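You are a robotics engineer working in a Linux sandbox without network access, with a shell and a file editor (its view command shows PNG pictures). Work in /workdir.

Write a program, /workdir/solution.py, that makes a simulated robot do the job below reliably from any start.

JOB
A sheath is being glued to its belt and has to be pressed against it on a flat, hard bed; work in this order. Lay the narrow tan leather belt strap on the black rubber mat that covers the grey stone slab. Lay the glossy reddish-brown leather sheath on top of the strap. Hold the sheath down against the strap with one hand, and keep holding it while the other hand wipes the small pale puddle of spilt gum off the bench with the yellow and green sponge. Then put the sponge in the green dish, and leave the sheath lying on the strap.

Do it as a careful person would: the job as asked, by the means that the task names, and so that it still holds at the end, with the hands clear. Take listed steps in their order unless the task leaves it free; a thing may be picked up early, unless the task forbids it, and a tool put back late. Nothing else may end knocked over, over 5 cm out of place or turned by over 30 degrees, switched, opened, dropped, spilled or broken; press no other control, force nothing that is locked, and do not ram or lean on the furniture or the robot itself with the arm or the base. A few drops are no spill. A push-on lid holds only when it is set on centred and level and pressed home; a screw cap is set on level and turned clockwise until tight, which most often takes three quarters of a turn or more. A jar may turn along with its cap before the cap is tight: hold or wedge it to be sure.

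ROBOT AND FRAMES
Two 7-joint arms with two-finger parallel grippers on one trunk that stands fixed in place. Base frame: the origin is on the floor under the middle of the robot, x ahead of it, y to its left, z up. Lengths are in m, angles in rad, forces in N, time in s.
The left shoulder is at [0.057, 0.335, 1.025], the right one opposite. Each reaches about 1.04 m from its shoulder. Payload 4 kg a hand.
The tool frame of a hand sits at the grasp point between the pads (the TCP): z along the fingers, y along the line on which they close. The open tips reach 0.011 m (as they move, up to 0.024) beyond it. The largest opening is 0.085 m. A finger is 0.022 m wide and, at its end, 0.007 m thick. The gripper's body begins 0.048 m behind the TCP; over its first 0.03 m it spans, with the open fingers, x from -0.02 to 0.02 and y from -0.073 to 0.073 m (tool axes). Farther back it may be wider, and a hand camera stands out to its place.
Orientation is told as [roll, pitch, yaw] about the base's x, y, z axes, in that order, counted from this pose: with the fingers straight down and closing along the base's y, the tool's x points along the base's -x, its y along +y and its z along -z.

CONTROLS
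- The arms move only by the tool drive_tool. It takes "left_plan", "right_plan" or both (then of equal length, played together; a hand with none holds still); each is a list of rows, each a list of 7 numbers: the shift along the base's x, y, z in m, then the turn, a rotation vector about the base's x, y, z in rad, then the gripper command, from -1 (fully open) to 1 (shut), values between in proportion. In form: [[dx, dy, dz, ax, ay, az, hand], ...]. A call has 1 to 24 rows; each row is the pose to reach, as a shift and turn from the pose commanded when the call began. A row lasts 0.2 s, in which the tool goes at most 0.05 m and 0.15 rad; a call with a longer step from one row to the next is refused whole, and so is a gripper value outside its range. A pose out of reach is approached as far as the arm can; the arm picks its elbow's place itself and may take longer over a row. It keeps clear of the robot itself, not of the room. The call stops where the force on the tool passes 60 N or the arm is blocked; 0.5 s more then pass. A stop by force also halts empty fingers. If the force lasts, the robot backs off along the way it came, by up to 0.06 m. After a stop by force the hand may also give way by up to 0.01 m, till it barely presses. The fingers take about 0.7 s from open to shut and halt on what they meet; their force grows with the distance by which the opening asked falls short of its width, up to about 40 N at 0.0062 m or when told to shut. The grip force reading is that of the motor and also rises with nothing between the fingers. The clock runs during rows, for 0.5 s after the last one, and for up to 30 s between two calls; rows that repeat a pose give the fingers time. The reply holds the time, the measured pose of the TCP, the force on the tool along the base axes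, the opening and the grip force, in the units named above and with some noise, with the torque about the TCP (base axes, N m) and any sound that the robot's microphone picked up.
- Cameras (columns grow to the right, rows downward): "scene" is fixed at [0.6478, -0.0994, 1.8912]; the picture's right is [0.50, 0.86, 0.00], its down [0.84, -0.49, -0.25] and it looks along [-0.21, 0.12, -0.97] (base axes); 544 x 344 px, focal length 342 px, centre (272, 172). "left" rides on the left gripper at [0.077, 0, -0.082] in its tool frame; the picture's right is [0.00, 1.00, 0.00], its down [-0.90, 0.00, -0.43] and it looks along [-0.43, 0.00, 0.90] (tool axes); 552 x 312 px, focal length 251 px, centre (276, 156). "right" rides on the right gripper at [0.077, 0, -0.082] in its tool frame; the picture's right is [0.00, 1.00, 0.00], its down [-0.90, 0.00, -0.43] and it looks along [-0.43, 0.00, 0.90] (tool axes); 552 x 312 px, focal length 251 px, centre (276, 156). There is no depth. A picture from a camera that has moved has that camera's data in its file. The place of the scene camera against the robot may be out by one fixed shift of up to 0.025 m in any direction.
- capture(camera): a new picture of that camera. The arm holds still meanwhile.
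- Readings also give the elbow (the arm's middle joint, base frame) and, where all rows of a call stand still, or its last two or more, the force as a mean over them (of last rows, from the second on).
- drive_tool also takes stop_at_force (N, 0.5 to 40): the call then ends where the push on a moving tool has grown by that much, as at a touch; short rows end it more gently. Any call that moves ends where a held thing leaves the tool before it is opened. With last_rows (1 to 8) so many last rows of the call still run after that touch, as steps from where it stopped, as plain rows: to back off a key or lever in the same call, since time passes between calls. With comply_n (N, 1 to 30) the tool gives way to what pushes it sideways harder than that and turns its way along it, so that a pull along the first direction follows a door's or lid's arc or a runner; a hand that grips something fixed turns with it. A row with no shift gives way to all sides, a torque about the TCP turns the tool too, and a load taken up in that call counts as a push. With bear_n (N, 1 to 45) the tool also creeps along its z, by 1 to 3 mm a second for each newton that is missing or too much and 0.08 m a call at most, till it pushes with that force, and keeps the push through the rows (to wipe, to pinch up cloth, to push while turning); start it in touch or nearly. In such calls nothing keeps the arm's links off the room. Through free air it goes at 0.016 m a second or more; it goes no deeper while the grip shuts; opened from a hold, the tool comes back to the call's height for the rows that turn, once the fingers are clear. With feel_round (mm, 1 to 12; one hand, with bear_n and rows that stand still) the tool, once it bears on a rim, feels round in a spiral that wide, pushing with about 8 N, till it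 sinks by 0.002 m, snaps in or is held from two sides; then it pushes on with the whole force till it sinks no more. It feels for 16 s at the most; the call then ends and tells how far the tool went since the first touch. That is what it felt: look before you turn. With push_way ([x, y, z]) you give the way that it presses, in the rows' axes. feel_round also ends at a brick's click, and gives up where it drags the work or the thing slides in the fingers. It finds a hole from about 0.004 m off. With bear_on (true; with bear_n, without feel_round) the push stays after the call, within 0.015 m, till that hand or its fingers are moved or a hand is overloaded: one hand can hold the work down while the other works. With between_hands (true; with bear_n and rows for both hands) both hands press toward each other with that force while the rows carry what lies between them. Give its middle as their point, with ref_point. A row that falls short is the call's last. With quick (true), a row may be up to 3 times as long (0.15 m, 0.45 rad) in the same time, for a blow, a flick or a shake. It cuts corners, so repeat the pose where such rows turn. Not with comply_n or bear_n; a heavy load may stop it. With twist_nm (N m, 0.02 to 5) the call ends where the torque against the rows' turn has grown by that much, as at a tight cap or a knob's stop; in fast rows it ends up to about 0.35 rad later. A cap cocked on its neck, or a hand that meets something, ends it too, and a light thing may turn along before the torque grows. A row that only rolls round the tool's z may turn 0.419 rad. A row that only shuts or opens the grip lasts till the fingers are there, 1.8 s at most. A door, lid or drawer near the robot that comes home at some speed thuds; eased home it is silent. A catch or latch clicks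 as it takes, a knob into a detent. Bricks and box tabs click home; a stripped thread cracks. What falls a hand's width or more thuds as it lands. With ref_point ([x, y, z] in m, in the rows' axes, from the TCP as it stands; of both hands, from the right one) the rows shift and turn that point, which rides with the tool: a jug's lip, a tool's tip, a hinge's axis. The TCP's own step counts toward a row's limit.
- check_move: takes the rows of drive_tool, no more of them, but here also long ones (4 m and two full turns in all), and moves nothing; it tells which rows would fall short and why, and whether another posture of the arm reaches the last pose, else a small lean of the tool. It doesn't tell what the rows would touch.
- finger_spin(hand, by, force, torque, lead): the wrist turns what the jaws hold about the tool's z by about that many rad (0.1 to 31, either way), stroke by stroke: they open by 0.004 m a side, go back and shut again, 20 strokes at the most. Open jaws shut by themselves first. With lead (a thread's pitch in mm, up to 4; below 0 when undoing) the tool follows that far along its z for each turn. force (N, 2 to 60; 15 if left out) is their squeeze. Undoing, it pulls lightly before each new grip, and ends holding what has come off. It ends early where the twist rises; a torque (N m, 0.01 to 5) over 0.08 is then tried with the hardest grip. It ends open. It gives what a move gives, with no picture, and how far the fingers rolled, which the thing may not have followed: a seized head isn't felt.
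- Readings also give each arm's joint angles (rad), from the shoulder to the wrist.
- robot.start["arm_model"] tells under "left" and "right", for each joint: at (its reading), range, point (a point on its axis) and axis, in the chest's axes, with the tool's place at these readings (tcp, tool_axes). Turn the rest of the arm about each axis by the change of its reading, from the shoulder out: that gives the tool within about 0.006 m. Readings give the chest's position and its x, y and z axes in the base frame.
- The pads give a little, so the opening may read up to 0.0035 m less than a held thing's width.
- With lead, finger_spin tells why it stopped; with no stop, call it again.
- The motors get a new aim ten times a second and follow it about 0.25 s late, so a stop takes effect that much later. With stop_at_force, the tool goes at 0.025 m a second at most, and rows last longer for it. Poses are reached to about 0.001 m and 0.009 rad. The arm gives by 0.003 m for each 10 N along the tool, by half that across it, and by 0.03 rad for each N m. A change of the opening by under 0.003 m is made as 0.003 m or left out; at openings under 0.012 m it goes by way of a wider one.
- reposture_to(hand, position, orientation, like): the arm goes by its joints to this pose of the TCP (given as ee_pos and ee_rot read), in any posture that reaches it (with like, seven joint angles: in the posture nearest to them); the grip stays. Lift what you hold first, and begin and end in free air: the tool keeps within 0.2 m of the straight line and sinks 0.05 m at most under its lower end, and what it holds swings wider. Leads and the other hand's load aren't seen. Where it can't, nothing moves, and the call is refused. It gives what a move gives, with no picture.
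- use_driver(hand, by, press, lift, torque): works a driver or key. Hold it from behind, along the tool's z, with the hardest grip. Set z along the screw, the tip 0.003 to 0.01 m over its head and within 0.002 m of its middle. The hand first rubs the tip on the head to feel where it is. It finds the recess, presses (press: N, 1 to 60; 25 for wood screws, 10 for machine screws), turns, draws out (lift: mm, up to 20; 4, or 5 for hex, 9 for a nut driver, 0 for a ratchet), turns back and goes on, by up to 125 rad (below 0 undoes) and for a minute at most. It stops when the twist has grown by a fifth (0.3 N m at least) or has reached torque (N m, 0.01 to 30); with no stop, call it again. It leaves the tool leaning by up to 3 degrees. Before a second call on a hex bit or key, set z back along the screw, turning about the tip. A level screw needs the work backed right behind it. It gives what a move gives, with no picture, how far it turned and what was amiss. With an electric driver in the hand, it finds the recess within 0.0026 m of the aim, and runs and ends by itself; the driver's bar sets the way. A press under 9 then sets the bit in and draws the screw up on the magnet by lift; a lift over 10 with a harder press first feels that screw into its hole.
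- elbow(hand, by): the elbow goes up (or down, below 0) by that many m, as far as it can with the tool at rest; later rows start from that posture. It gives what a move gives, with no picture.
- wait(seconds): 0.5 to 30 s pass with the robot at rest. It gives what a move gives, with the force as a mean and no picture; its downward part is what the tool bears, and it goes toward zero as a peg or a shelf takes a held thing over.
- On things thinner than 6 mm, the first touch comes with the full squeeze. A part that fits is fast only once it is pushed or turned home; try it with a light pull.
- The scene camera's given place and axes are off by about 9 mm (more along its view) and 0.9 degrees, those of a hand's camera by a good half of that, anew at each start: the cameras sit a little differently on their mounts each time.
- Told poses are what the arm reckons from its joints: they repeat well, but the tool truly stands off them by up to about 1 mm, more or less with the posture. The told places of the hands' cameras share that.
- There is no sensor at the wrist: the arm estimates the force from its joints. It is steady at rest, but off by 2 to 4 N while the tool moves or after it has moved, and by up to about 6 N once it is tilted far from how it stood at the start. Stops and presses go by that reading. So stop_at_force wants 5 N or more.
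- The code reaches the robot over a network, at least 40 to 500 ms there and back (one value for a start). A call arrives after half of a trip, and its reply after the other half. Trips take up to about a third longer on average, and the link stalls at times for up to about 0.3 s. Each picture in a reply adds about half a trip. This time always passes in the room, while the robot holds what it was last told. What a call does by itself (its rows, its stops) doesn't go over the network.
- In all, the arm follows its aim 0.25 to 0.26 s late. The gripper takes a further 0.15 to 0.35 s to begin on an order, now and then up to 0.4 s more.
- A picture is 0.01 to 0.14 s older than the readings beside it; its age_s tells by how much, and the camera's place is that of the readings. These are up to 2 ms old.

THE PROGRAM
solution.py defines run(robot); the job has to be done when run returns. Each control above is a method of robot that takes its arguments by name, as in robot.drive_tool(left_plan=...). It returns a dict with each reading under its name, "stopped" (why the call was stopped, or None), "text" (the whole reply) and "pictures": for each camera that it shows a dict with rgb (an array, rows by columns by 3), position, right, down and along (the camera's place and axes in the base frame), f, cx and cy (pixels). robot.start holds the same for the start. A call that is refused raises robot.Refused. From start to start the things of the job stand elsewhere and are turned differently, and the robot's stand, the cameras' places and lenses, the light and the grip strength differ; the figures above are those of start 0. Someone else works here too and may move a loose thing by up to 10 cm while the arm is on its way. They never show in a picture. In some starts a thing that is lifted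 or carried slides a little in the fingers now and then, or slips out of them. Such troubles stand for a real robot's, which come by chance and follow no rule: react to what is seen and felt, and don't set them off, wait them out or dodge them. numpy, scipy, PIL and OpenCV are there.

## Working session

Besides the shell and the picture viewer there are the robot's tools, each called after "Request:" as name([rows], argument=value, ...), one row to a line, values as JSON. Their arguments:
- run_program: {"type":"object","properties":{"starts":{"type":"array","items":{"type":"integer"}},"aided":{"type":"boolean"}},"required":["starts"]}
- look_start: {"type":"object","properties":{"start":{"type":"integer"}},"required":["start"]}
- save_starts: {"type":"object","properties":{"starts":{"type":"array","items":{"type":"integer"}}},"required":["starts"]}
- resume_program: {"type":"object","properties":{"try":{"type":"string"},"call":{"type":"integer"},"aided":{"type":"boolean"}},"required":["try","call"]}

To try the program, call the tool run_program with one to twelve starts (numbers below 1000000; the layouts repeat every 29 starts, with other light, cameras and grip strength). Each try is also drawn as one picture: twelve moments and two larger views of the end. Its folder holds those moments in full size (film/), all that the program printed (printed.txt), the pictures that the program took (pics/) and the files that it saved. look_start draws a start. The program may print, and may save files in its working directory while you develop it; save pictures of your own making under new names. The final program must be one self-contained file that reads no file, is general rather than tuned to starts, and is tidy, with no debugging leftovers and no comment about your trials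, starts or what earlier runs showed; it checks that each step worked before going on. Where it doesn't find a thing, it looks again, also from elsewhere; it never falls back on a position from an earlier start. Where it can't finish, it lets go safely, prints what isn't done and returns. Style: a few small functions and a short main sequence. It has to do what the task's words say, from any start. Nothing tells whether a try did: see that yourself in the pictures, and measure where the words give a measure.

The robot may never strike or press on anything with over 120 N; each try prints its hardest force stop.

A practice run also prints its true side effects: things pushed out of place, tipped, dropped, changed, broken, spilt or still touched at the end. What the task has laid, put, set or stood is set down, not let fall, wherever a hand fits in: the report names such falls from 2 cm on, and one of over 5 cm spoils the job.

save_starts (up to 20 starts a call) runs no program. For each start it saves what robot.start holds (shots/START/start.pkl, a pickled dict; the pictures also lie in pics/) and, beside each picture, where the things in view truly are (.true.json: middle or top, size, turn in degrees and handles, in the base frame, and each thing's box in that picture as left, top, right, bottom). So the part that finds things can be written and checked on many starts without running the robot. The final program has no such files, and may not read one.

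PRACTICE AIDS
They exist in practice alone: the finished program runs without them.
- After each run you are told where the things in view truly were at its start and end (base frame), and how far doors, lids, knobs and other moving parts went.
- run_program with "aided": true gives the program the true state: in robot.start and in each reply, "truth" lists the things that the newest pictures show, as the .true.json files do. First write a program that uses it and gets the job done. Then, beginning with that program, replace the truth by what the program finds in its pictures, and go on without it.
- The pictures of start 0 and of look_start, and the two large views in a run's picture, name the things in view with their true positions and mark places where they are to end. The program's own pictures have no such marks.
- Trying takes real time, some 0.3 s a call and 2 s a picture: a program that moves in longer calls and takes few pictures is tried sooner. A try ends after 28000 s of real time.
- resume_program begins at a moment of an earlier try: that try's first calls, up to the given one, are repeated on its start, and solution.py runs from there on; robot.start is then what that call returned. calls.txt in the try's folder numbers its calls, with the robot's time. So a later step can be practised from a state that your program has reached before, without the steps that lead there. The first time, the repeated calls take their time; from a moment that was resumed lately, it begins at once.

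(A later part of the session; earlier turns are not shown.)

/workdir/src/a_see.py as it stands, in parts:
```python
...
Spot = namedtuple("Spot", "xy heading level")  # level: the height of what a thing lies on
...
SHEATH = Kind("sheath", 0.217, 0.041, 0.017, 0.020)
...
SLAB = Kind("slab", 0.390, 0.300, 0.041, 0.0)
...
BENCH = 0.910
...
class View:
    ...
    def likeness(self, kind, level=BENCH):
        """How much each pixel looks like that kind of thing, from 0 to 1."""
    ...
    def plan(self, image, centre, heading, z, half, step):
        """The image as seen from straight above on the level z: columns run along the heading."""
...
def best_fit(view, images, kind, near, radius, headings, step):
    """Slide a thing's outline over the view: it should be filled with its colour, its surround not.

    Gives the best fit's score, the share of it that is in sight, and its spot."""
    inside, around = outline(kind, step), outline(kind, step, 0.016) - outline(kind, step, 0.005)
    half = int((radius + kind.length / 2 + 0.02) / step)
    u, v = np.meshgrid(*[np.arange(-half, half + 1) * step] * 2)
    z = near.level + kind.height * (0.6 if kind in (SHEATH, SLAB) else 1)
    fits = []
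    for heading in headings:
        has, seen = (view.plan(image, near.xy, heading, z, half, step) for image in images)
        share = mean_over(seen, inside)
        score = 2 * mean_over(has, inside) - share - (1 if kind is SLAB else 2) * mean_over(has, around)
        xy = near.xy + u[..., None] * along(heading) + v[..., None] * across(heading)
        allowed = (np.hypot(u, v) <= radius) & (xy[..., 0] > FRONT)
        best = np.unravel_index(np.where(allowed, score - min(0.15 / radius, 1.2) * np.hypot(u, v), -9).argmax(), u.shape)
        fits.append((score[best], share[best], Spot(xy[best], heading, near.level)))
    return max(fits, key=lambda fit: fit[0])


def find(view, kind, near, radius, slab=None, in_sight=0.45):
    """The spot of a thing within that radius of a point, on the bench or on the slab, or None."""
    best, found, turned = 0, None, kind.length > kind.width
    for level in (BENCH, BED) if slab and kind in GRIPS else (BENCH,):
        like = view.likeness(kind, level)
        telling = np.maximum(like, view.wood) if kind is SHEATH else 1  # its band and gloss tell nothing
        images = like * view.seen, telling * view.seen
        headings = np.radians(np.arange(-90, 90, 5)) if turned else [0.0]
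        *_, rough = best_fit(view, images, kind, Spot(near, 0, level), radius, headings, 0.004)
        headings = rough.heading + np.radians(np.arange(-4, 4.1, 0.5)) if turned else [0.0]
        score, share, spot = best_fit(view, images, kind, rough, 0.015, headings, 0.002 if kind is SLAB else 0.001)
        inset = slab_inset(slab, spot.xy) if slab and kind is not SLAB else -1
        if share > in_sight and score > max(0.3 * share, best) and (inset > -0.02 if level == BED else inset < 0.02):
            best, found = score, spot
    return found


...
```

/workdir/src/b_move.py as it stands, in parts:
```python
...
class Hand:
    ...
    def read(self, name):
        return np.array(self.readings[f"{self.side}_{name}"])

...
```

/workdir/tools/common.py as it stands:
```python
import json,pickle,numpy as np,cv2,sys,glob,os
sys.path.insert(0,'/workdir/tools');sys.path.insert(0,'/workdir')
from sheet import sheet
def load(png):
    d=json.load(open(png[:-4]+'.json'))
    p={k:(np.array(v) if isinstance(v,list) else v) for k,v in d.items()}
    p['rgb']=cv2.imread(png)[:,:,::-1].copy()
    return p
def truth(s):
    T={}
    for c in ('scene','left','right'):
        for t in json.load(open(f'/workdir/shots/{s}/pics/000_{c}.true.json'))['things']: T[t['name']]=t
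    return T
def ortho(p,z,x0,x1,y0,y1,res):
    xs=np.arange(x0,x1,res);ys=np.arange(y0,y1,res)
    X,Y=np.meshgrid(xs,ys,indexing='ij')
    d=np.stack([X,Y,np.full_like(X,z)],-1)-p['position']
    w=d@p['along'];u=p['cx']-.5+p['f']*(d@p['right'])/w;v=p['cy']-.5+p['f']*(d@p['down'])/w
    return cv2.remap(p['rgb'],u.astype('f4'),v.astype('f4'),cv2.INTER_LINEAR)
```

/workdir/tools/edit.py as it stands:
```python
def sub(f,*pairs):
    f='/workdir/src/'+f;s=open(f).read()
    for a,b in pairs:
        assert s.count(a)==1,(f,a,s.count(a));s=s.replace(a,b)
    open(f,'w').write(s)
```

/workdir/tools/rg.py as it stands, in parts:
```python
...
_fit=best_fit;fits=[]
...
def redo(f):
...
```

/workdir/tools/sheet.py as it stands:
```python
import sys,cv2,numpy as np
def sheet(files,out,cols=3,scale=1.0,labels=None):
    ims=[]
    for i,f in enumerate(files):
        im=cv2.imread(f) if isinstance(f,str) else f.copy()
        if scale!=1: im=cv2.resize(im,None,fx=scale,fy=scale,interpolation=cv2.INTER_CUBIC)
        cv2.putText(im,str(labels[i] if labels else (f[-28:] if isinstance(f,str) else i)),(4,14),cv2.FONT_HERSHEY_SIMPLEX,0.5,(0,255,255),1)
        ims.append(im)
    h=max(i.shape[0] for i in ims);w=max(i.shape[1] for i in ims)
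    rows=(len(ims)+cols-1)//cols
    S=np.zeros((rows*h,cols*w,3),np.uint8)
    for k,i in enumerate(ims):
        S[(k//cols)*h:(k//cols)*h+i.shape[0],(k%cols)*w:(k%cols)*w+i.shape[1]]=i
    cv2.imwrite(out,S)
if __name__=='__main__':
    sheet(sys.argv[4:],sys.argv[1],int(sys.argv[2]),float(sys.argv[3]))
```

```bash
cd /workdir && cat src/b_move.py && cat src/c_job.py && cat src/z_debug.py
```

```text
# ---------------------------------------------------------------- moving

class Unfinished(Exception):
    """A step can't be done."""


class Retry(Exception):
    """A step has gone wrong in a way that a new try may mend."""


def axes(pose):
    """The tool's axes in the base frame, as columns."""
    return Rotation.from_euler("ZYX", [pose[3], -pose[4], pose[5]]).as_matrix() * [1, -1, -1]


def at_height(pose, z):
    return np.r_[pose[:2], z, pose[3:]]


class Hand:
    """One arm with its gripper and camera."""

    def __init__(self, robot, side, readings):
        self.robot, self.side, self.readings = robot, side, readings
        self.sign = 1 if side == "left" else -1
        self.shoulder = np.array([0.06, 0.334 * self.sign, 1.025])
        self.gap = WIDE
        self.load = None  # the kind of thing held
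        self.hang = 0.0  # how far its underside is below the TCP
        self.wood = wood_colour(robot.start["pictures"][side])
        self.contrast, self.mount = fit_mount(robot.start["pictures"][side], WIDE)

    def read(self, name):
        return np.array(self.readings[f"{self.side}_{name}"])

    def pose(self):
        turn = Rotation.from_euler("xyz", self.read("ee_rot")) * Rotation.from_euler("z", np.pi)
        heading, pitch, roll = turn.as_euler("ZYX")
        lowest = -np.pi - 0.5 * self.sign  # the wrist's range is centred on the arm's direction
        return np.r_[self.read("ee_pos"), lowest + (heading - lowest) % (2 * np.pi), -pitch, roll]

    def facing(self, spot):
        """The spot's heading or its reverse: the one that points away from the shoulder."""
        away = np.arctan2(*(spot.xy - self.shoulder[:2])[::-1])
        return away + (spot.heading - away + np.pi / 2) % np.pi - np.pi / 2

    def stretch(self, pose):
        """From the shoulder to the wrist at that pose."""
        return pose[:3] - 0.31 * axes(pose)[:, 2] - self.shoulder

    def reaches(self, pose):
        return np.linalg.norm(self.stretch(pose)) < ARM_SPAN

    def within_reach(self, pose):
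        """The pose, drawn toward the shoulder as far as needed."""
        while not self.reaches(pose):
            pose = pose - np.r_[0.01 * self.stretch(pose)[:2], 0, 0, 0, 0]
        return pose

    def drive(self, path, **options):
        """Play a list of poses. Tells whether a touch that was asked for has ended it."""
        for first in range(0, len(path), 22):
            now = path[first - 1] if first else self.pose()
            rows = [[*(pose[:3] - now[:3]), *Rotation.from_matrix(axes(pose) @ axes(now).T).as_rotvec(),
                     1 - 2 * self.gap / WIDE] for pose in path[first:first + 22]]
            self.readings.update(self.robot.drive_tool(**{f"{self.side}_plan": np.array(rows).tolist()}, **options))
            stopped = self.readings["stopped"]
            if self.load and not self.grips(self.load):
                name, self.load = self.load.name, None
                raise Retry(f"the {name} has slipped from the fingers")
            if stopped and "stop_at_force" in options and "as was asked" in stopped:
                return True
            if stopped:
                raise Retry(stopped)
        if np.linalg.norm(self.pose()[:3] - path[-1][:3]) > 0.025:
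            raise Retry(f"the {self.side} hand has fallen short")
        return False

    def go(self, *poses, step=0.04, **options):
        """Move through the poses along straight lines, by at most step in a row."""
        path = [self.pose()]
        for pose in poses:
            change = pose - path[-1]
            rows = max(np.linalg.norm(change[:3]) / step, np.linalg.norm(change[3:], 1) / 0.13)
            path += list(np.linspace(path[-1], pose, int(rows) + 2)[1:])
        return self.drive(path[1:], **options)

    def set_gap(self, gap):
        self.gap = gap
        self.drive([self.pose()] * 2)

    def grips(self, kind):
        return self.read("grasp_force") > 3 and abs(self.read("finger_gap") - GRIPS[kind].held) < 0.009

    def grasp(self, kind):
        """Close the fingers. Tells whether they hold that kind of thing."""
        self.set_gap(GRIPS[kind].shut)
        self.load = kind if self.grips(kind) else None
        return self.load is kind

    def rise(self, z):
        pose = self.pose()
        if pose[2] < z - 0.005:
            self.go(self.within_reach(at_height(pose, z)), step=0.02)

    def lower(self, pose, past):
        """Sink gently to the pose and that far past it, or to a touch. Gives the height above the pose."""
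        for _ in range(2):
            touched = self.go(at_height(pose, pose[2] - past), step=0.004, stop_at_force=7)
            if not touched or self.pose()[2] < pose[2] + 0.004:
                break
        return self.pose()[2] - pose[2]

    def park(self):
        self.rise(1.06)
        self.go(np.array([0.37, 0.48 if self.side == "left" else -0.25, 1.16, 0, 0, 0]))

    def look(self):
        picture = self.robot.capture(camera=self.side)["pictures"][self.side]
        gap, load = self.read("finger_gap"), []
        if self.load:
            length, width, height = np.array(self.load[1:4]) + [0.03, 0.015, 0.006]
            corners = box((-length / 2, length / 2), (0, width / 2), (-self.hang, height - self.hang))
            load = [corners @ axes([0, 0, 0, 0, self.pose()[4], 0])]
        elif gap > 0.04:
            self.contrast, self.mount = max(fit_mount(picture, gap), (self.contrast, self.mount), key=lambda fit: fit[0])
        self.view = View(picture, self.wood, self.mount, hand_mask(picture, self.mount, gap, load))
        return self.view


# ---------------------------------------------------------------- handling things

def guesses(hand, spots, kind):
    """Places to look for a thing: where it last was, where the scene camera shows it, then all along the bench."""
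    if kind in spots:
        yield spots[kind]
        if not hand.load:
            hand.park()
    picture = hand.robot.capture(camera="scene")["pictures"]["scene"]
    spot = find(View(picture, wood_colour(picture)), kind, np.array([0.55, 0.05]), 0.55, spots.get(SLAB))
    if spot:
        yield spot
    for y, x in product((0.1, 0.35, -0.05) if hand.side == "left" else (0.0, -0.25, 0.22), (0.52, 0.68)):
        yield Spot(np.array([x, y]), 0.0, BENCH)


def look_down(hand, spot, height=0.19):
    """Take a picture from straight above a spot, or from as near as the arm reaches."""
    heading, lean = hand.facing(spot), hand.pose()[4] if hand.load else 0.42
    hand.rise(CARRY)
    hand.gap = hand.gap if hand.load else WIDE
    x, y = spot.xy - 0.05 * along(heading)
    y = max(y, hand.readings["right_ee_pos"][1] + 0.22) if hand.side == "left" else y
    hand.go(hand.within_reach(np.array([x, y, spot.level + height, heading, lean, 0])))
    return hand.look()


def locate(hand, spots, kind):
    """Find a thing with the hand's camera and note its spot."""
    for guess in guesses(hand, spots, kind):
        for _ in range(2):
            spot = find(look_down(hand, guess, 0.28 if kind is SLAB else 0.19), kind, guess.xy, 0.25, spots.get(SLAB))
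            if spot is None:
                break
            if same_place(spot, guess, 0.07, 0.07, 0.4):
                spots[kind] = spot
                return spot
            guess = spot
    raise Unfinished(f"the {kind.name} is not to be found")


def close_in(hand, spots, kind, pose_for):
    """Go to the pose for a thing's spot and look at it again, till it lies where it was expected."""
    for _ in range(4):
        expected = spots[kind]
        hand.go(pose_for(expected), step=0.03)
        spot = find(hand.look(), kind, expected.xy, 0.13, spots[SLAB])
        spots[kind] = spot or locate(hand, spots, kind)
        if spot and same_place(spot, expected, 0.02, 0.012, 0.15):
            return spot
    raise Retry(f"the {kind.name} does not stay in one place")


def travel_height(kind, level):
    """The TCP's height at which the hand moves in over a thing, or with it."""
    return level + 0.08 if kind is SPONGE else max(CARRY, level + 0.07)


def grip_pose(hand, kind, spot):
    """The most upright pose over a thing's middle that the hand reaches, or None."""
    grip = GRIPS[kind]
    leans, rolls = np.arange(0, grip.lean + 0.01, 0.025), np.arange(-grip.roll, grip.roll + 0.01, 0.025)
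    for lean, roll in sorted(product(leans, rolls), key=lambda tilt: tilt[0] ** 2 + 12 * tilt[1] ** 2):
        pose = np.r_[spot.xy, travel_height(kind, spot.level), hand.facing(spot), lean, roll]
        if hand.reaches(pose):
            return pose


def tips_below(pose, gap):
    """How far the lowest corner of the finger tips is below the TCP."""
    return -(box((-0.011, 0.011), (-gap / 2, gap / 2), [tip_reach(gap)]) @ axes(pose)[2]).min()


def pick(hand, spots, kind):
    """Take a thing by its middle and lift it."""
    def over(spot):
        pose = grip_pose(hand, kind, spot)
        if pose is None:
            raise Retry(f"the {kind.name} is out of the {hand.side} hand's reach")
        hand.gap = grip.open
        return pose

    grip = GRIPS[kind]
    spot = close_in(hand, spots, kind, over)
    above = over(spot)
    hand.go(above)
    seat = at_height(above, spot.level + tips_below(above, grip.held) + grip.clearance)
    if grip.clearance:
        high = hand.lower(seat, 0)
    else:  # a flat thing: feel for what it lies on, and allow for the tips growing as they close
        growth = tips_below(above, grip.held) - tips_below(above, grip.open)
        high = hand.lower(seat, growth + 0.01) + growth
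        hand.go(at_height(hand.pose(), seat[2] + high + 0.0003))
    if high > max(0.006, 0.45 * kind.height):
        raise Retry(f"the fingers have come down on something beside the {kind.name}")
    last_seen = find(hand.look(), kind, spot.xy, 0.11, spots[SLAB], in_sight=0.25)
    if last_seen and not same_place(last_seen, spot, 0.03, 0.015, 0.3):
        raise Retry(f"the {kind.name} has been moved")
    hand.hang = hand.pose()[2] - spot.level
    if not hand.grasp(kind):
        raise Retry(f"the fingers have missed the {kind.name}")
    hand.rise(above[2])


def carry_pose(hand, spot, aside=0.0):
    """The pose that holds the load level over a spot, or that far to the left of it."""
    heading = hand.facing(spot)
    return np.r_[spot.xy + aside * across(heading), travel_height(hand.load, spot.level), heading, hand.pose()[4], 0]


def release(hand):
    """Open the fingers till they are clear of what they hold, and draw them up."""
    gap = WIDE if hand.load is SPONGE else min(WIDE, max(hand.read("finger_gap") + 0.016, 0.03))
    hand.load = None
    hand.set_gap(gap)
    hand.rise(hand.pose()[2] + 0.045)


def set_down(hand, spots, spot):
    """Carry the load over a spot, lower it till it rests there, and let go."""
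    kind, above = hand.load, carry_pose(hand, spot)
    hand.go(above, step=0.03)
    if hand.lower(at_height(above, spot.level + hand.hang), 0.015) > 0.014:
        raise Retry(f"the {kind.name} has met something on its way down")
    spots[kind] = spot
    release(hand)
    if kind is SPONGE and hand.grasp(kind):
        raise Retry("the sponge has clung to a finger")


def fetch(right, left, spots, kind):
    """Get a thing into the right hand. The left hand first lays it nearer where it lies too far off."""
    if right.load:
        return
    if left.load or grip_pose(right, kind, locate(right, spots, kind)) is None:
        right.park()
        wish = Spot(spots[SLAB].xy + [-0.08, SLAB.width / 2 + 0.18], 0.0, BENCH)
        view = look_down(left, wish, 0.24)
        nearer = clear_spot(view, view.wood * (1 - view.likeness(GUM)), wish, 0.10)
        if not left.load:
            pick(left, spots, kind)
        set_down(left, spots, nearer)
        left.park()
    pick(right, spots, kind)


def persist(step, hands, *arguments):
    """Do a step; after a mishap, clear the hands and begin it anew."""
    for _ in range(7):
        try:
            return step(*arguments)
        except Retry as mishap:
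            print(f"trying again: {mishap}")
            for hand in hands:
                if hand.load:
                    hand.rise(travel_height(hand.load, BED if hand.side == "right" else BENCH))
                elif hand.pose()[2] < 1.08:
                    release(hand)
            if len(hands) == 2 and not hands[0].load:
                hands[0].park()
    raise Unfinished("too many tries have failed")


# ---------------------------------------------------------------- the job

def lay_strap(right, left, spots):
    """Lay the strap on a bare part of the mat, near its middle."""
    if "bed" not in spots:
        slab = locate(right, spots, SLAB)
        bare = right.view.likeness(SLAB) * ramp(right.view.red, -0.4, -0.3)
        spots["bed"] = clear_spot(right.view, bare, Spot(slab.xy - [0.02, 0.02], slab.heading, BED), 0.16)
    fetch(right, left, spots, STRAP)
    set_down(right, spots, spots["bed"])
    strap = locate(right, spots, STRAP)
    if not same_place(strap, spots["bed"], 0.035, 0.02, 0.2):
        raise Retry("the strap does not lie where it should")
    spots[STRAP] = in_line(strap, spots["bed"])


def sheath_on_strap(right, spots):
    return same_place(locate(right, spots, SHEATH), spots[STRAP], 0.03, 0.007, 0.07)


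def lay_sheath(right, left, spots):
    """Lay the sheath along the strap, middle on middle."""
    fetch(right, left, spots, SHEATH)
    laid = spots[STRAP]
    strap = spots[STRAP] = in_line(close_in(right, spots, STRAP, lambda spot: carry_pose(right, spot, 0.07)), laid)
    set_down(right, spots, strap._replace(level=strap.level + STRAP.height))
    if not sheath_on_strap(right, spots):
        raise Retry("the sheath does not lie on the strap")


def hold_sheath(right, spots):
    """Press on the sheath's middle with the shut fingers, and keep the push on."""
    sheath = in_line(spots[SHEATH], spots[STRAP])
    top = np.r_[sheath.xy, BED + STRAP.height + SHEATH.height + tip_reach(0), right.facing(sheath), 0, 0]
    right.gap = 0.0
    right.go(at_height(top, top[2] + 0.04))
    right.set_gap(0.0)
    if abs(right.lower(top, 0.01)) > 0.007:
        raise Retry("the fingers have missed the sheath's top")
    right.drive([right.pose()] * 8, bear_n=HOLD_FORCE, bear_on=True)


def keep_holding(right):
    """Make sure that the hand still presses."""
    for _ in range(3):
        right.readings.update(right.robot.wait(seconds=0.5))
        if right.read("contact_force")[2] > 0.6 * HOLD_FORCE:
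            return
        right.drive([right.pose()] * 8, bear_n=HOLD_FORCE, bear_on=True)
    raise Unfinished("the sheath can't be held down")


def gum_left(left, gum):
    """Look from the side at the puddle's place. Gives the middle of what is left of it, or None."""
    left.rise(travel_height(SPONGE, BENCH))
    left.go(carry_pose(left, gum, 0.11), step=0.03)
    view, half, step = left.look(), 38, 0.001
    thick = view.likeness(GUM) * (view.against_wood(view.yellow) < -0.22) * view.seen
    pale = view.plan(thick, gum.xy, 0.0, BENCH, half, step) > 0.5
    rows, columns = np.nonzero(cv2.morphologyEx(np.uint8(pale), cv2.MORPH_OPEN, np.ones((3, 3))))
    if len(rows) > 25:
        return gum._replace(xy=gum.xy + (np.array([columns.mean(), rows.mean()]) - half) * step)


def wipe_gum(right, left, spots):
    """Wipe to and fro over the puddle, alongside the slab, till none of it shows."""
    if GUM not in spots:
        locate(left, spots, DISH)
        locate(left, spots, GUM)
    if not left.load:
        locate(left, spots, SPONGE)
        pick(left, spots, SPONGE)
    rest = gum = spots[GUM]._replace(heading=spots[SLAB].heading)
    for _ in range(4):
        keep_holding(right)
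        above = carry_pose(left, rest)
        left.go(above, step=0.03)
        left.lower(at_height(above, BENCH + left.hang), 0.012)
        start = left.pose()
        strokes = [(0.035, 0), (-0.025, -0.012), (0.035, -0.012), (-0.025, 0.012), (0.035, 0.012), (0, 0)]
        left.go(*(start + np.r_[a * along(start[3]) + b * across(start[3]), 0, 0, 0, 0] for a, b in strokes * 2),
                step=0.016, bear_n=WIPE_FORCE, push_way=[0, 0, -1])
        rest = gum_left(left, gum)
        if rest is None:
            return
    raise Unfinished("some gum still shows")


def stow_sponge(left, spots):
    """Set the sponge down in the middle of the dish."""
    if not left.load:
        locate(left, spots, SPONGE)
        pick(left, spots, SPONGE)
    dish = close_in(left, spots, DISH, lambda spot: carry_pose(left, spot, -0.08))
    set_down(left, spots, dish._replace(level=dish.level + 0.004))
    dish = locate(left, spots, DISH)
    sponge = find(left.view, SPONGE, dish.xy, 0.1)
    if sponge is None or np.linalg.norm(sponge.xy - dish.xy) > 0.02:
        raise Retry("the sponge does not lie in the dish")


def leave_sheath(right, spots):
    """Take the hand off the sheath, and see that it stays on the strap."""
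    right.rise(right.pose()[2] + 0.06)
    if not sheath_on_strap(right, spots):
        raise Unfinished("the sheath has shifted on the strap")


def clear_hands(hands):
    """Set down whatever is still held, and draw both hands back."""
    for hand in hands:
        try:
            if hand.load:
                hand.lower(at_height(hand.pose(), BENCH + hand.hang), 0.015)
                release(hand)
            hand.park()
        except (Retry, hand.robot.Refused) as trouble:
            print(f"the {hand.side} hand could not be drawn back: {trouble}")


def run(robot):
    readings, spots = dict(robot.start), {}
    left, right = Hand(robot, "left", readings), Hand(robot, "right", readings)
    steps = [("clear the view", [], left.park),
             ("lay the strap on the mat", [left, right], lay_strap, right, left, spots),
             ("lay the sheath on the strap", [left, right], lay_sheath, right, left, spots),
             ("hold the sheath down", [right], hold_sheath, right, spots),
             ("wipe up the gum", [left], wipe_gum, right, left, spots),
             ("put the sponge in the dish", [left], stow_sponge, left, spots),
             ("leave the sheath on the strap", [right], leave_sheath, right, spots)]
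    try:
        while steps:
            _, hands, step, *arguments = steps[0]
            persist(step, hands, *arguments)
            steps.pop(0)
        print("done")
    except (Unfinished, Retry, robot.Refused) as trouble:
        print(f"stopped, as {trouble}; not done: {', '.join(step[0] for step in steps)}")
    clear_hands([left, right])


# ---- development only
import json as _json
np.set_printoptions(precision=3,suppress=True,linewidth=200)
_N={'strap':'leather strap','sheath':'russet sheath','sponge':'sponge','dish':'green dish','slab':'granite slab'}
_T={};_log=open('log.txt','w');_n=[0]
def _p(*a): print(*a,file=_log,flush=True)
class _Spy:
    def __init__(s,r): s._r=r;s.start=r.start;s.Refused=r.Refused
    def __getattr__(s,k):
        def f(**kw):
            r=getattr(s._r,k)(**kw);_n[0]+=1
            for t in r.get('truth',[]) or []:_T[t['name']]=t
            if k=='drive_tool':
                h='left' if 'left_plan' in kw else 'right'
                _p(_n[0],'t%.0f'%r['time_s'],h[0],len(kw[h+'_plan']),np.array(r[h+'_ee_pos']).round(4).tolist(),'rot',np.round(r[h+'_ee_rot'],2).tolist(),'F',r[h+'_contact_force'],'gap',r[h+'_finger_gap'],r[h+'_grasp_force'],('hold%.0f'%r['right_contact_force'][2] if 'right_still pressing with' in r else ''),(r['stopped'] or '').replace('the force on the tool changed by as much as was asked; the commanded pose now lies on the row\'s line, as far along as the tool got','touch')[:150])
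            elif k=='capture': _p(_n[0],'capture',kw['camera'])
            return r
        return f
_find=find;_fit=best_fit;_fits=[]
def best_fit(*a):
    r=_fit(*a);_fits.append(r);return r
import pickle as _pk
def find(view,kind,near,radius,slab=None,in_sight=0.45):
    _fits.clear();f=_find(view,kind,near,radius,slab,in_sight);o=''
    t=_T.get(_N.get(kind.name))
    _pk.dump(dict(args=view._args,kind=kind.name,near=near,radius=radius,slab=slab and tuple(slab),in_sight=in_sight,truth=t,found=f and tuple(f)),open('find_%03d_%s.pkl'%(_n[0],kind.name),'wb'))
    if kind in (GUM,SPONGE) and f:
        g=view.plan(view.against_wood(view.yellow) if kind is GUM else view.yellow-view.red,f.xy,0,BENCH+kind.height,10,.001);o='col %.2f '%np.median(g)
    if t and f:
        if 'yaw' in t:h=np.radians(t['yaw'])
        else:
            q=np.array(t['corners']);e=max(q[1]-q[0],q[2]-q[1],key=lambda v:np.hypot(*v[:2]));h=np.arctan2(e[1],e[0])
        if kind is DISH:h=0
        d=(f.xy-t['centre'][:2])*1000;o+='ERR %.1f %.1f %.1f'%(d@along(f.heading),d@across(f.heading),(np.degrees(f.heading-h)+90)%180-90)
    if t:o+=' true %s tilt %s'%(t['centre'],t.get('tilt'))
    _p('   FIND',kind.name,'scene' if view.picture['rgb'].shape[0]==344 else 'hand',None if f is None else '%s %.0f %.3f'%(f.xy,np.degrees(f.heading),f.level),' '.join('q%.2f/%.2f'%(a/max(b,.01),b) for a,b,_ in _fits[1::2]),o)
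    return f
_vi=View.__init__
def _vinit(s,*a): _vi(s,*a);s._args=a
View.__init__=_vinit
_run=run
def run(robot): _run(_Spy(robot))
```

```bash
cd /workdir && cat tools/rg.py tools/sum.py tools/edit.py tools/lg.sh; ls runs | tail -30; cat src/x_rel.py
```

```text
"""offline regression on dumped find calls"""
import sys;sys.path.insert(0,'/workdir/tools')
from common import *
exec(open('/workdir/src/a_see.py').read())
np.set_printoptions(precision=3,suppress=True)
K={k.name:k for k in (STRAP,SHEATH,SPONGE,DISH,SLAB,GUM)}
_fit=best_fit;fits=[]
def best_fit(*a):
    r=_fit(*a);fits.append(r);return r
def redo(f):
    d=pickle.load(open(f,'rb'));v=View(*d['args']);k=K[d['kind']];fits.clear()
    s=find(v,k,d['near'],d['radius'],d['slab'] and Spot(*d['slab']),d['in_sight']);t=d['truth'];e=None
    if t and s:
        if 'yaw' in t:h=np.radians(t['yaw'])
        else:
            q=np.array(t['corners']);x=max(q[1]-q[0],q[2]-q[1],key=lambda v:np.hypot(*v[:2]));h=np.arctan2(x[1],x[0])
        if k is DISH:h=0
        x=(s.xy-t['centre'][:2])*1000;e=(x@along(s.heading),x@across(s.heading),(np.degrees(s.heading-h)+90)%180-90)
    a,b,_=max(fits[1::2],key=lambda f:f[0])
    return d,v,k,s,e,a/max(b,.01),b
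def line(f):
    d,v,k,s,e,q,b=redo(f)
    return '%-42s %s q%.2f/%.2f %s'%(f[5:],'scene' if v.red.shape[0]==344 else 'hand ',q,b,'NONE' if s is None else ('%6.1f %6.1f %5.1f'%e if e else 'found'))
def draw(f):
    d,v,k,s,e,q,b=redo(f);p=v.picture
    a=p['rgb'][:,:,::-1].copy();m=np.uint8(np.dstack([v.seen*.3,v.wood*v.seen*.5,v.likeness(k,s.level if s else BENCH)*v.seen])*255).copy()
    if s:
        P=np.array([[*(s.xy+along(s.heading)*i*k.length/2+across(s.heading)*j*k.width/2),s.level+k.height*(0.6 if k in(SHEATH,SLAB) else 1)] for i,j in((1,1),(1,-1),(-1,-1),(-1,1))])-v.eye
        uv=np.c_[P@p['right'],P@p['down']]/(P@p['along'])[:,None]*p['f']+[p['cx'],p['cy']]
        for im in (a,m): cv2.polylines(im,[np.int32(uv)],True,(255,255,0),1)
    return [a,m]
if __name__=='__main__':
    if sys.argv[1]=='draw':
        fs=sys.argv[2:];sheet(sum([draw(f) for f in fs],[]),'view/a.png',4,0.8,sum([[f[5:],''] for f in fs],[]))
    else:
        from multiprocessing import Pool
        with Pool(4) as P:
            for l in P.map(line,sys.argv[1:]):print(l)
import sys,re,glob
for run in sys.argv[1:]:
    print('==',run,'|',open(run+'/printed.txt').read().strip().replace('\n',' / ')[:400])
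    for l in open(run+'/log.txt'):
        if 'FIND' not in l: 
            if 'stopped' in l and 'touch' not in l: print('  ',l[:200].strip())
            continue
        m=re.search(r'ERR (\S+) (\S+) (\S+)',l);hand=' hand ' in l
        q=max(float(a) for a in re.findall(r'q(-?[\d.]+)/',l))
        c=re.search(r'col (\S+)',l)
        if 'None' in l.split('true')[0] or q<0.5 or (m and hand and (abs(float(m[1]))>12 or abs(float(m[2]))>4.5 or abs(float(m[3]))>2.5)) or (c and abs(float(c[1]))<(0.27 if 'gum' in l else 0.6)): print(l.rstrip()[:150])
def sub(f,*pairs):
    f='/workdir/src/'+f;s=open(f).read()
    for a,b in pairs:
        assert s.count(a)==1,(f,a,s.count(a));s=s.replace(a,b)
    open(f,'w').write(s)
#!/bin/bash
# short log of a run: finds, stops
grep -h "FIND\|stopped" $1/log.txt | sed 's/ rot \[[^]]*\]//; s/stopped in //; s/ hand)/)/; s/ tilt None//' | cut -c1-${2:-150}
003_start0
004_start0
005_start0
006_start0
007_start0
008_start0
009_start0
010_start0
011_start0
011_start16
011_start20
011_start3
012_start16
013_start16
014_start14
014_start15
014_start16
014_start19
014_start21
014_start24
014_start3
014_start9
def _exp(robot):
    readings=dict(robot.start)
    left=Hand.__new__(Hand)
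    left.robot,left.side,left.readings=robot,'left',readings
    left.sign=1;left.shoulder=np.array([0.06,0.334,1.025]);left.gap=0.04;left.load=SPONGE;left.hang=0.0358
    cap=lambda:robot.capture(camera='left')
    p=left.pose();p[:3]=[0.495,0.490,0.994]
    left.go(p)
    left.lower(at_height(p,0.95),0.015);cap()
    left.load=None
    left.set_gap(0.07);cap()
    left.set_gap(0.085);cap()
    for dz in (0.008,0.008,0.012,0.03):
        left.go(at_height(left.pose(),left.pose()[2]+dz),step=0.004);cap()
    left.go(np.array([0.445,0.481,1.1,0,0.42,0]));cap()
def run(robot): _exp(_Spy(robot))
```

```bash
cd /workdir && python3 tools/rg.py draw runs/014_start14/find_006* runs/014_start16/find_003* runs/014_start16/find_006* runs/014_start24/find_003*
```

```text
(no output)
```

View /workdir/view/a.png

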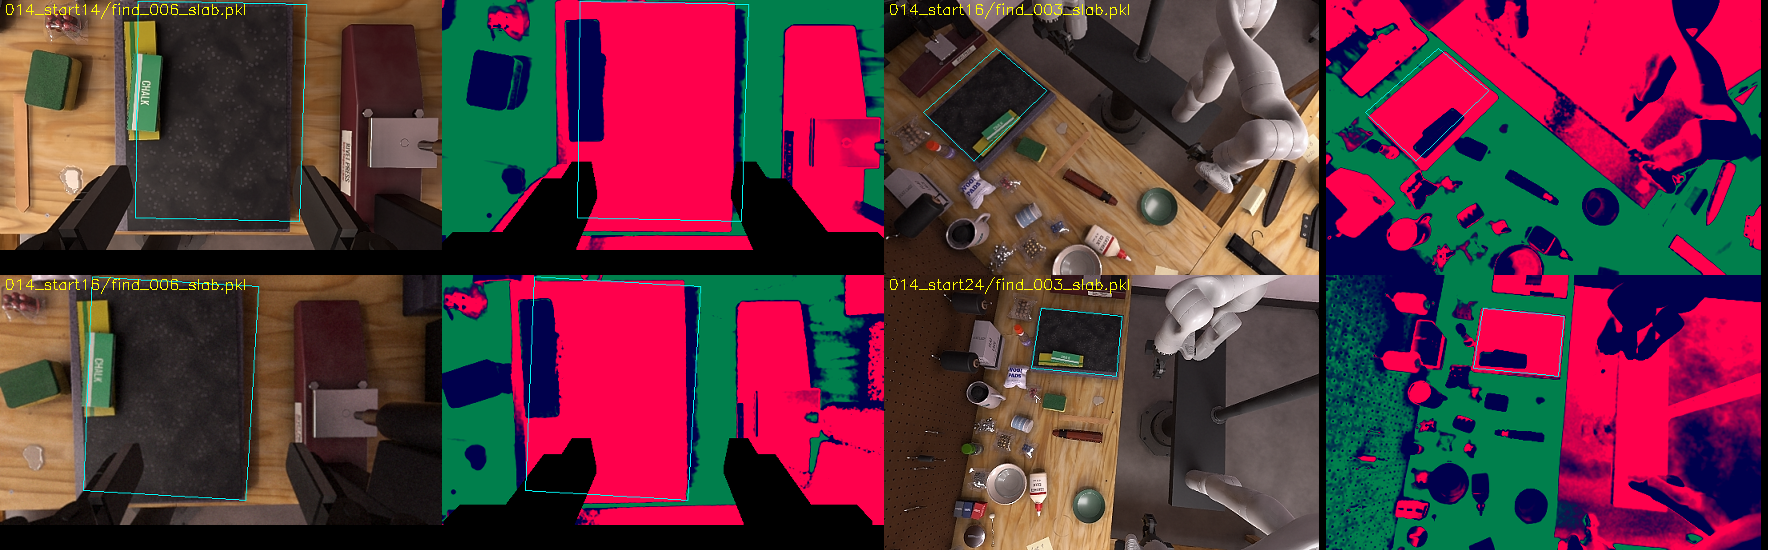

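```bash
cd /workdir && python3 - <<'E'
import sys;sys.path.insert(0,'tools')
from edit import sub
sub('a_see.py',("""telling = np.maximum(like, view.wood) if kind is SHEATH else 1  # its band and gloss tell nothing""",
"""telling = np.maximum(like, view.wood) if kind in (SHEATH, SLAB) else 1  # gloss and things on top tell nothing"""))
E
python3 tools/rg.py runs/014_*/find*slab.pkl; python3 tools/rg.py draw runs/014_start19/find_09[35]* runs/014_start19/find_07[69]*
```

```text
014_start14/find_003_slab.pkl              scene q0.82/0.88   13.0  -26.0   0.0
014_start14/find_006_slab.pkl              hand  q0.69/0.84   16.8  -22.1   0.5
014_start15/find_003_slab.pkl              scene q0.83/0.88   14.9  -10.1   0.5
014_start15/find_006_slab.pkl              hand  q0.85/0.83    3.0   -0.0   0.5
014_start16/find_003_slab.pkl              scene q0.56/0.88    7.0 -102.0   0.0
014_start16/find_006_slab.pkl              hand  q0.79/0.78    7.3  -11.5  -2.5
014_start16/find_008_slab.pkl              hand  q0.85/0.83    2.9    6.1   0.5
014_start19/find_003_slab.pkl              scene q0.98/0.88  -11.0    4.1   0.5
014_start19/find_006_slab.pkl              hand  q0.91/0.83    3.0    2.0   0.5
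014_start21/find_003_slab.pkl              scene q0.85/0.88   -9.0    1.9  -1.0
014_start21/find_006_slab.pkl              hand  q0.97/0.84    3.0    0.0   0.5
014_start24/find_003_slab.pkl              scene q0.59/0.86  -12.1  -36.3  -1.5
014_start24/find_006_slab.pkl              hand  q0.98/0.82    3.0   -2.0   0.0
014_start3/find_003_slab.pkl               scene q0.90/0.72    5.0    6.0   0.0
014_start3/find_006_slab.pkl               hand  q0.91/0.84    3.0    0.0   0.0
014_start9/find_003_slab.pkl               scene q0.82/0.87   -6.8  -22.1  -0.5
014_start9/find_006_slab.pkl               hand  q0.90/0.83    1.1    4.0   0.5
```

View /workdir/view/a.png

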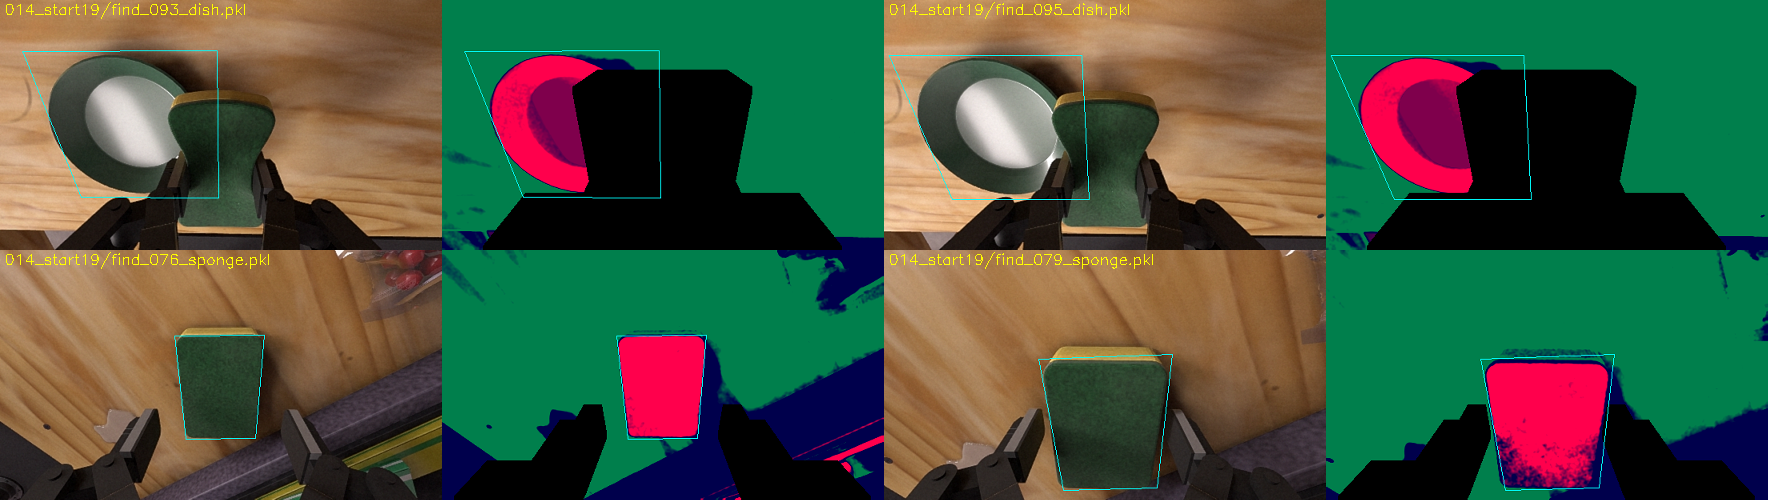

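```bash
cd /workdir && python3 tools/rg.py runs/014_*/find*dish.pkl; cat > /tmp/dbg.py <<'E'
import sys;sys.argv=['x'];sys.path.insert(0,'/workdir/tools')
exec(open('/workdir/tools/rg.py').read().split("if __name__")[0])
for f in ['runs/014_start14/find_006_slab.pkl','runs/014_start16/find_003_slab.pkl']:
    d,v,k,s,e,q,b=redo(f)
    print(fits,d['truth'])
    like=v.likeness(k);images=like*v.seen,np.maximum(like,v.wood)*v.seen
    print(_fit(v,images,k,Spot(np.array(d['truth']['centre'][:2]),0,BENCH),0.004,[0.0],0.002))
    im=np.dstack([v.plan(i,np.array(d['truth']['centre'][:2]),0,BENCH+.025,150,.002) for i in (v.seen*.3,v.wood*v.seen*.5,like*v.seen)])
    im=np.uint8(im*255).copy();cv2.rectangle(im,(150-97,150-75),(150+97,150+75),(255,255,0));cv2.imwrite('view/d%s.png'%f[14:16],im)
E
python3 /tmp/dbg.py; python3 tools/sheet.py view/a.png 2 2 view/d14.png view/d16.png
```

```text
014_start14/find_064_dish.pkl              scene q0.70/1.00   20.0  -20.0   0.0
014_start14/find_066_dish.pkl              hand  q0.89/1.00    1.0    1.0   0.0
014_start14/find_091_dish.pkl              hand  q0.60/0.54    1.0   -1.0   0.0
014_start14/find_100_dish.pkl              hand  q0.62/1.00    0.0    2.0   0.0
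014_start16/find_082_dish.pkl              scene q0.73/1.00    8.0  -40.0   0.0
014_start16/find_084_dish.pkl              hand  q0.86/1.00    4.0   -1.0   0.0
014_start16/find_109_dish.pkl              hand  q0.60/0.56    3.0   -2.0   0.0
014_start16/find_117_dish.pkl              hand  q0.61/1.00    4.0    0.0   0.0
014_start19/find_066_dish.pkl              scene q0.63/1.00  -13.0    3.0   0.0
014_start19/find_068_dish.pkl              hand  q0.75/1.00   -1.0   -1.0   0.0
014_start19/find_093_dish.pkl              hand  q0.52/0.53    2.0  -13.0   0.0
014_start19/find_095_dish.pkl              hand  q0.51/0.63    1.0  -13.0   0.0
014_start19/find_104_dish.pkl              hand  q0.48/1.00    1.0   -1.0   0.0
014_start21/find_048_dish.pkl              scene q0.84/1.00    0.0   18.0   0.0
014_start21/find_050_dish.pkl              hand  q0.86/1.00    1.0    0.0   0.0
014_start21/find_074_dish.pkl              hand  q0.60/0.53    1.0   -3.0   0.0
014_start21/find_083_dish.pkl              hand  q0.57/1.00    1.0    1.0   0.0
014_start3/find_048_dish.pkl               scene q0.62/1.00    9.0   19.0   0.0
014_start3/find_050_dish.pkl               hand  q0.88/1.00    2.0    2.0   0.0
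014_start3/find_074_dish.pkl               hand  q0.56/0.56    2.0    1.0   0.0
014_start3/find_082_dish.pkl               hand  q0.53/1.00    2.0    1.0   0.0
014_start9/find_048_dish.pkl               scene q0.81/1.00   -3.0  -14.0   0.0
014_start9/find_050_dish.pkl               hand  q0.77/1.00    1.0   -2.0   0.0
014_start9/find_075_dish.pkl               hand  q0.51/0.56    0.0   -5.0   0.0
014_start9/find_083_dish.pkl               hand  q0.52/1.00    0.0   -1.0   0.0
[(np.float32(0.57535875), np.float32(0.835555), Spot(xy=array([ 0.692, -0.302]), heading=np.float64(0.0), level=0.91)), (np.float32(0.5783146), np.float32(0.8358045), Spot(xy=array([ 0.692, -0.302]), heading=np.float64(0.008726646259971648), level=0.91))] {'name': 'granite slab', 'centre': [0.675, -0.28, 0.927], 'size': [0.39, 0.3, 0.035], 'yaw': 180.0, 'tilt': 0, 'foot_top_z': [0.91, 0.945]}
(np.float32(0.40586936), np.float32(0.8294873), Spot(xy=array([ 0.677, -0.278]), heading=0.0, level=0.91))
[(np.float32(0.48475435), np.float32(0.8721545), Spot(xy=array([ 0.63, -0.33]), heading=np.float64(0.0), level=0.91)), (np.float32(0.49008244), np.float32(0.87555575), Spot(xy=array([ 0.632, -0.332]), heading=np.float64(0.0), level=0.91))] {'name': 'granite slab', 'centre': [0.625, -0.23, 0.927], 'size': [0.39, 0.3, 0.035], 'yaw': 180.0, 'tilt': 0, 'foot_top_z': [0.91, 0.945]}
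(np.float32(0.18668729), np.float32(0.8261973), Spot(xy=array([ 0.629, -0.23 ]), heading=0.0, level=0.91))
```

View /workdir/view/a.png

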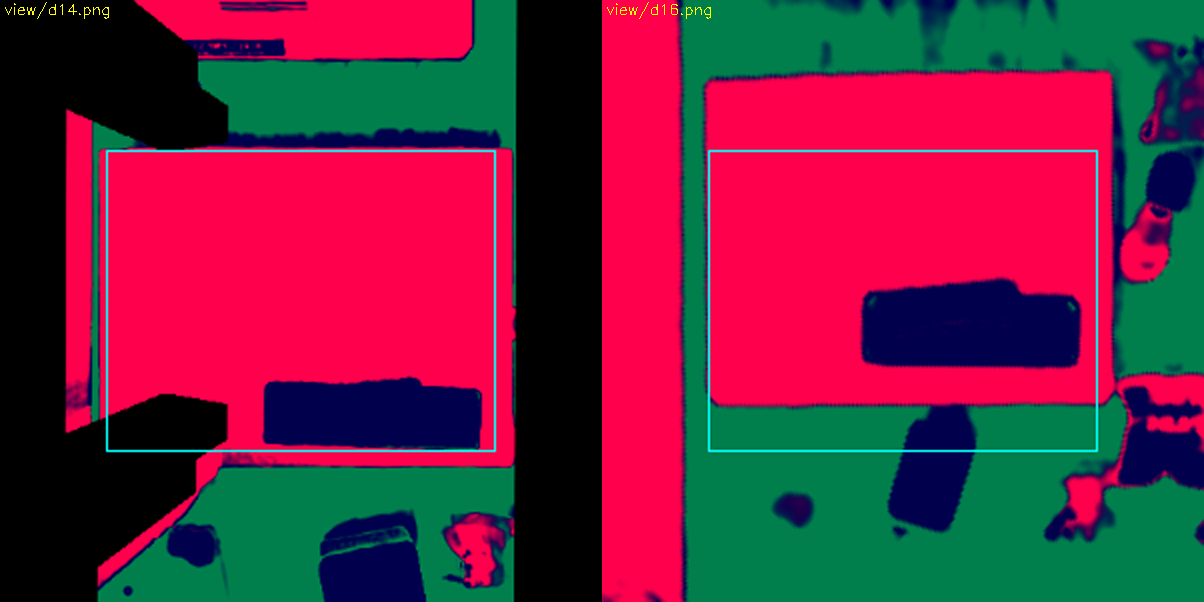

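```bash
cd /workdir && python3 - <<'E'
import sys;sys.path.insert(0,'tools')
from edit import sub
sub('a_see.py',("(0.6 if kind in (SHEATH, SLAB) else 1)","(0.6 if kind is SHEATH else 1)"))
E
sed -i 's/0.6 if k in(SHEATH,SLAB) else 1/0.6 if k is SHEATH else 1/' tools/rg.py
python3 tools/rg.py runs/01[134]_*/find*slab.pkl; python3 tools/rg.py draw runs/014_start19/find_09[35]* runs/014_start9/find_075* runs/014_start3/find_074*;  python3 - <<'E'
import pickle
for f in ['runs/014_start19/find_093_dish.pkl','runs/014_start19/find_095_dish.pkl','runs/014_start19/find_104_dish.pkl']:
    d=pickle.load(open('/workdir/'+f,'rb'));print(d['truth'],d['near'],d['found'],d['args'][2])
E
```

```text
014_start14/find_003_slab.pkl              scene q0.94/0.88   15.2  -19.9  -0.5
014_start14/find_006_slab.pkl              hand  q0.92/0.83    9.0    6.0   0.0
014_start15/find_003_slab.pkl              scene q0.94/0.88   17.0   -2.1   0.5
014_start15/find_006_slab.pkl              hand  q0.87/0.83   11.0    0.0   0.0
014_start16/find_003_slab.pkl              scene q0.64/0.86    7.0  -42.0   0.0
014_start16/find_006_slab.pkl              hand  q0.92/0.78    9.0    5.9   0.5
014_start16/find_008_slab.pkl              hand  q0.90/0.82   10.9    6.1   0.5
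014_start19/find_003_slab.pkl              scene q0.95/0.86   -2.9    8.0   0.5
014_start19/find_006_slab.pkl              hand  q0.97/0.78   11.0    1.9   0.5
014_start21/find_003_slab.pkl              scene q0.98/0.89   -9.1    7.8  -1.0
014_start21/find_006_slab.pkl              hand  q0.97/0.79   11.0   -2.1   0.5
014_start24/find_003_slab.pkl              scene q0.77/0.86  -14.6  -26.2  -1.0
014_start24/find_006_slab.pkl              hand  q0.98/0.77   11.0   -3.9  -0.5
014_start3/find_003_slab.pkl               scene q0.97/0.72    7.1    8.0   0.5
014_start3/find_006_slab.pkl               hand  q0.92/0.81   11.0   -2.0   0.0
014_start9/find_003_slab.pkl               scene q0.93/0.88   -6.9  -14.1  -0.5
014_start9/find_006_slab.pkl               hand  q0.98/0.80    9.0    1.8   1.0
{'name': 'green dish', 'centre': [0.559, 0.418, 0.922], 'size': [0.132, 0.129, 0.024], 'yaw': 108.0, 'tilt': 0, 'foot_top_z': [0.91, 0.934]} [0.558 0.417] (array([0.561, 0.405]), 0.0, 0.91) [ 0.     -0.0024 -0.0114]
{'name': 'green dish', 'centre': [0.559, 0.418, 0.922], 'size': [0.132, 0.129, 0.024], 'yaw': 108.0, 'tilt': 0, 'foot_top_z': [0.91, 0.934]} [0.561 0.405] (array([0.56 , 0.405]), 0.0, 0.91) [ 0.     -0.0024 -0.0114]
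{'name': 'green dish', 'centre': [0.559, 0.418, 0.922], 'size': [0.132, 0.129, 0.024], 'yaw': 108.0, 'tilt': 0, 'foot_top_z': [0.91, 0.934]} [0.56  0.405] (array([0.56 , 0.417]), 0.0, 0.91) [ 0.     -0.0024 -0.0108]
```

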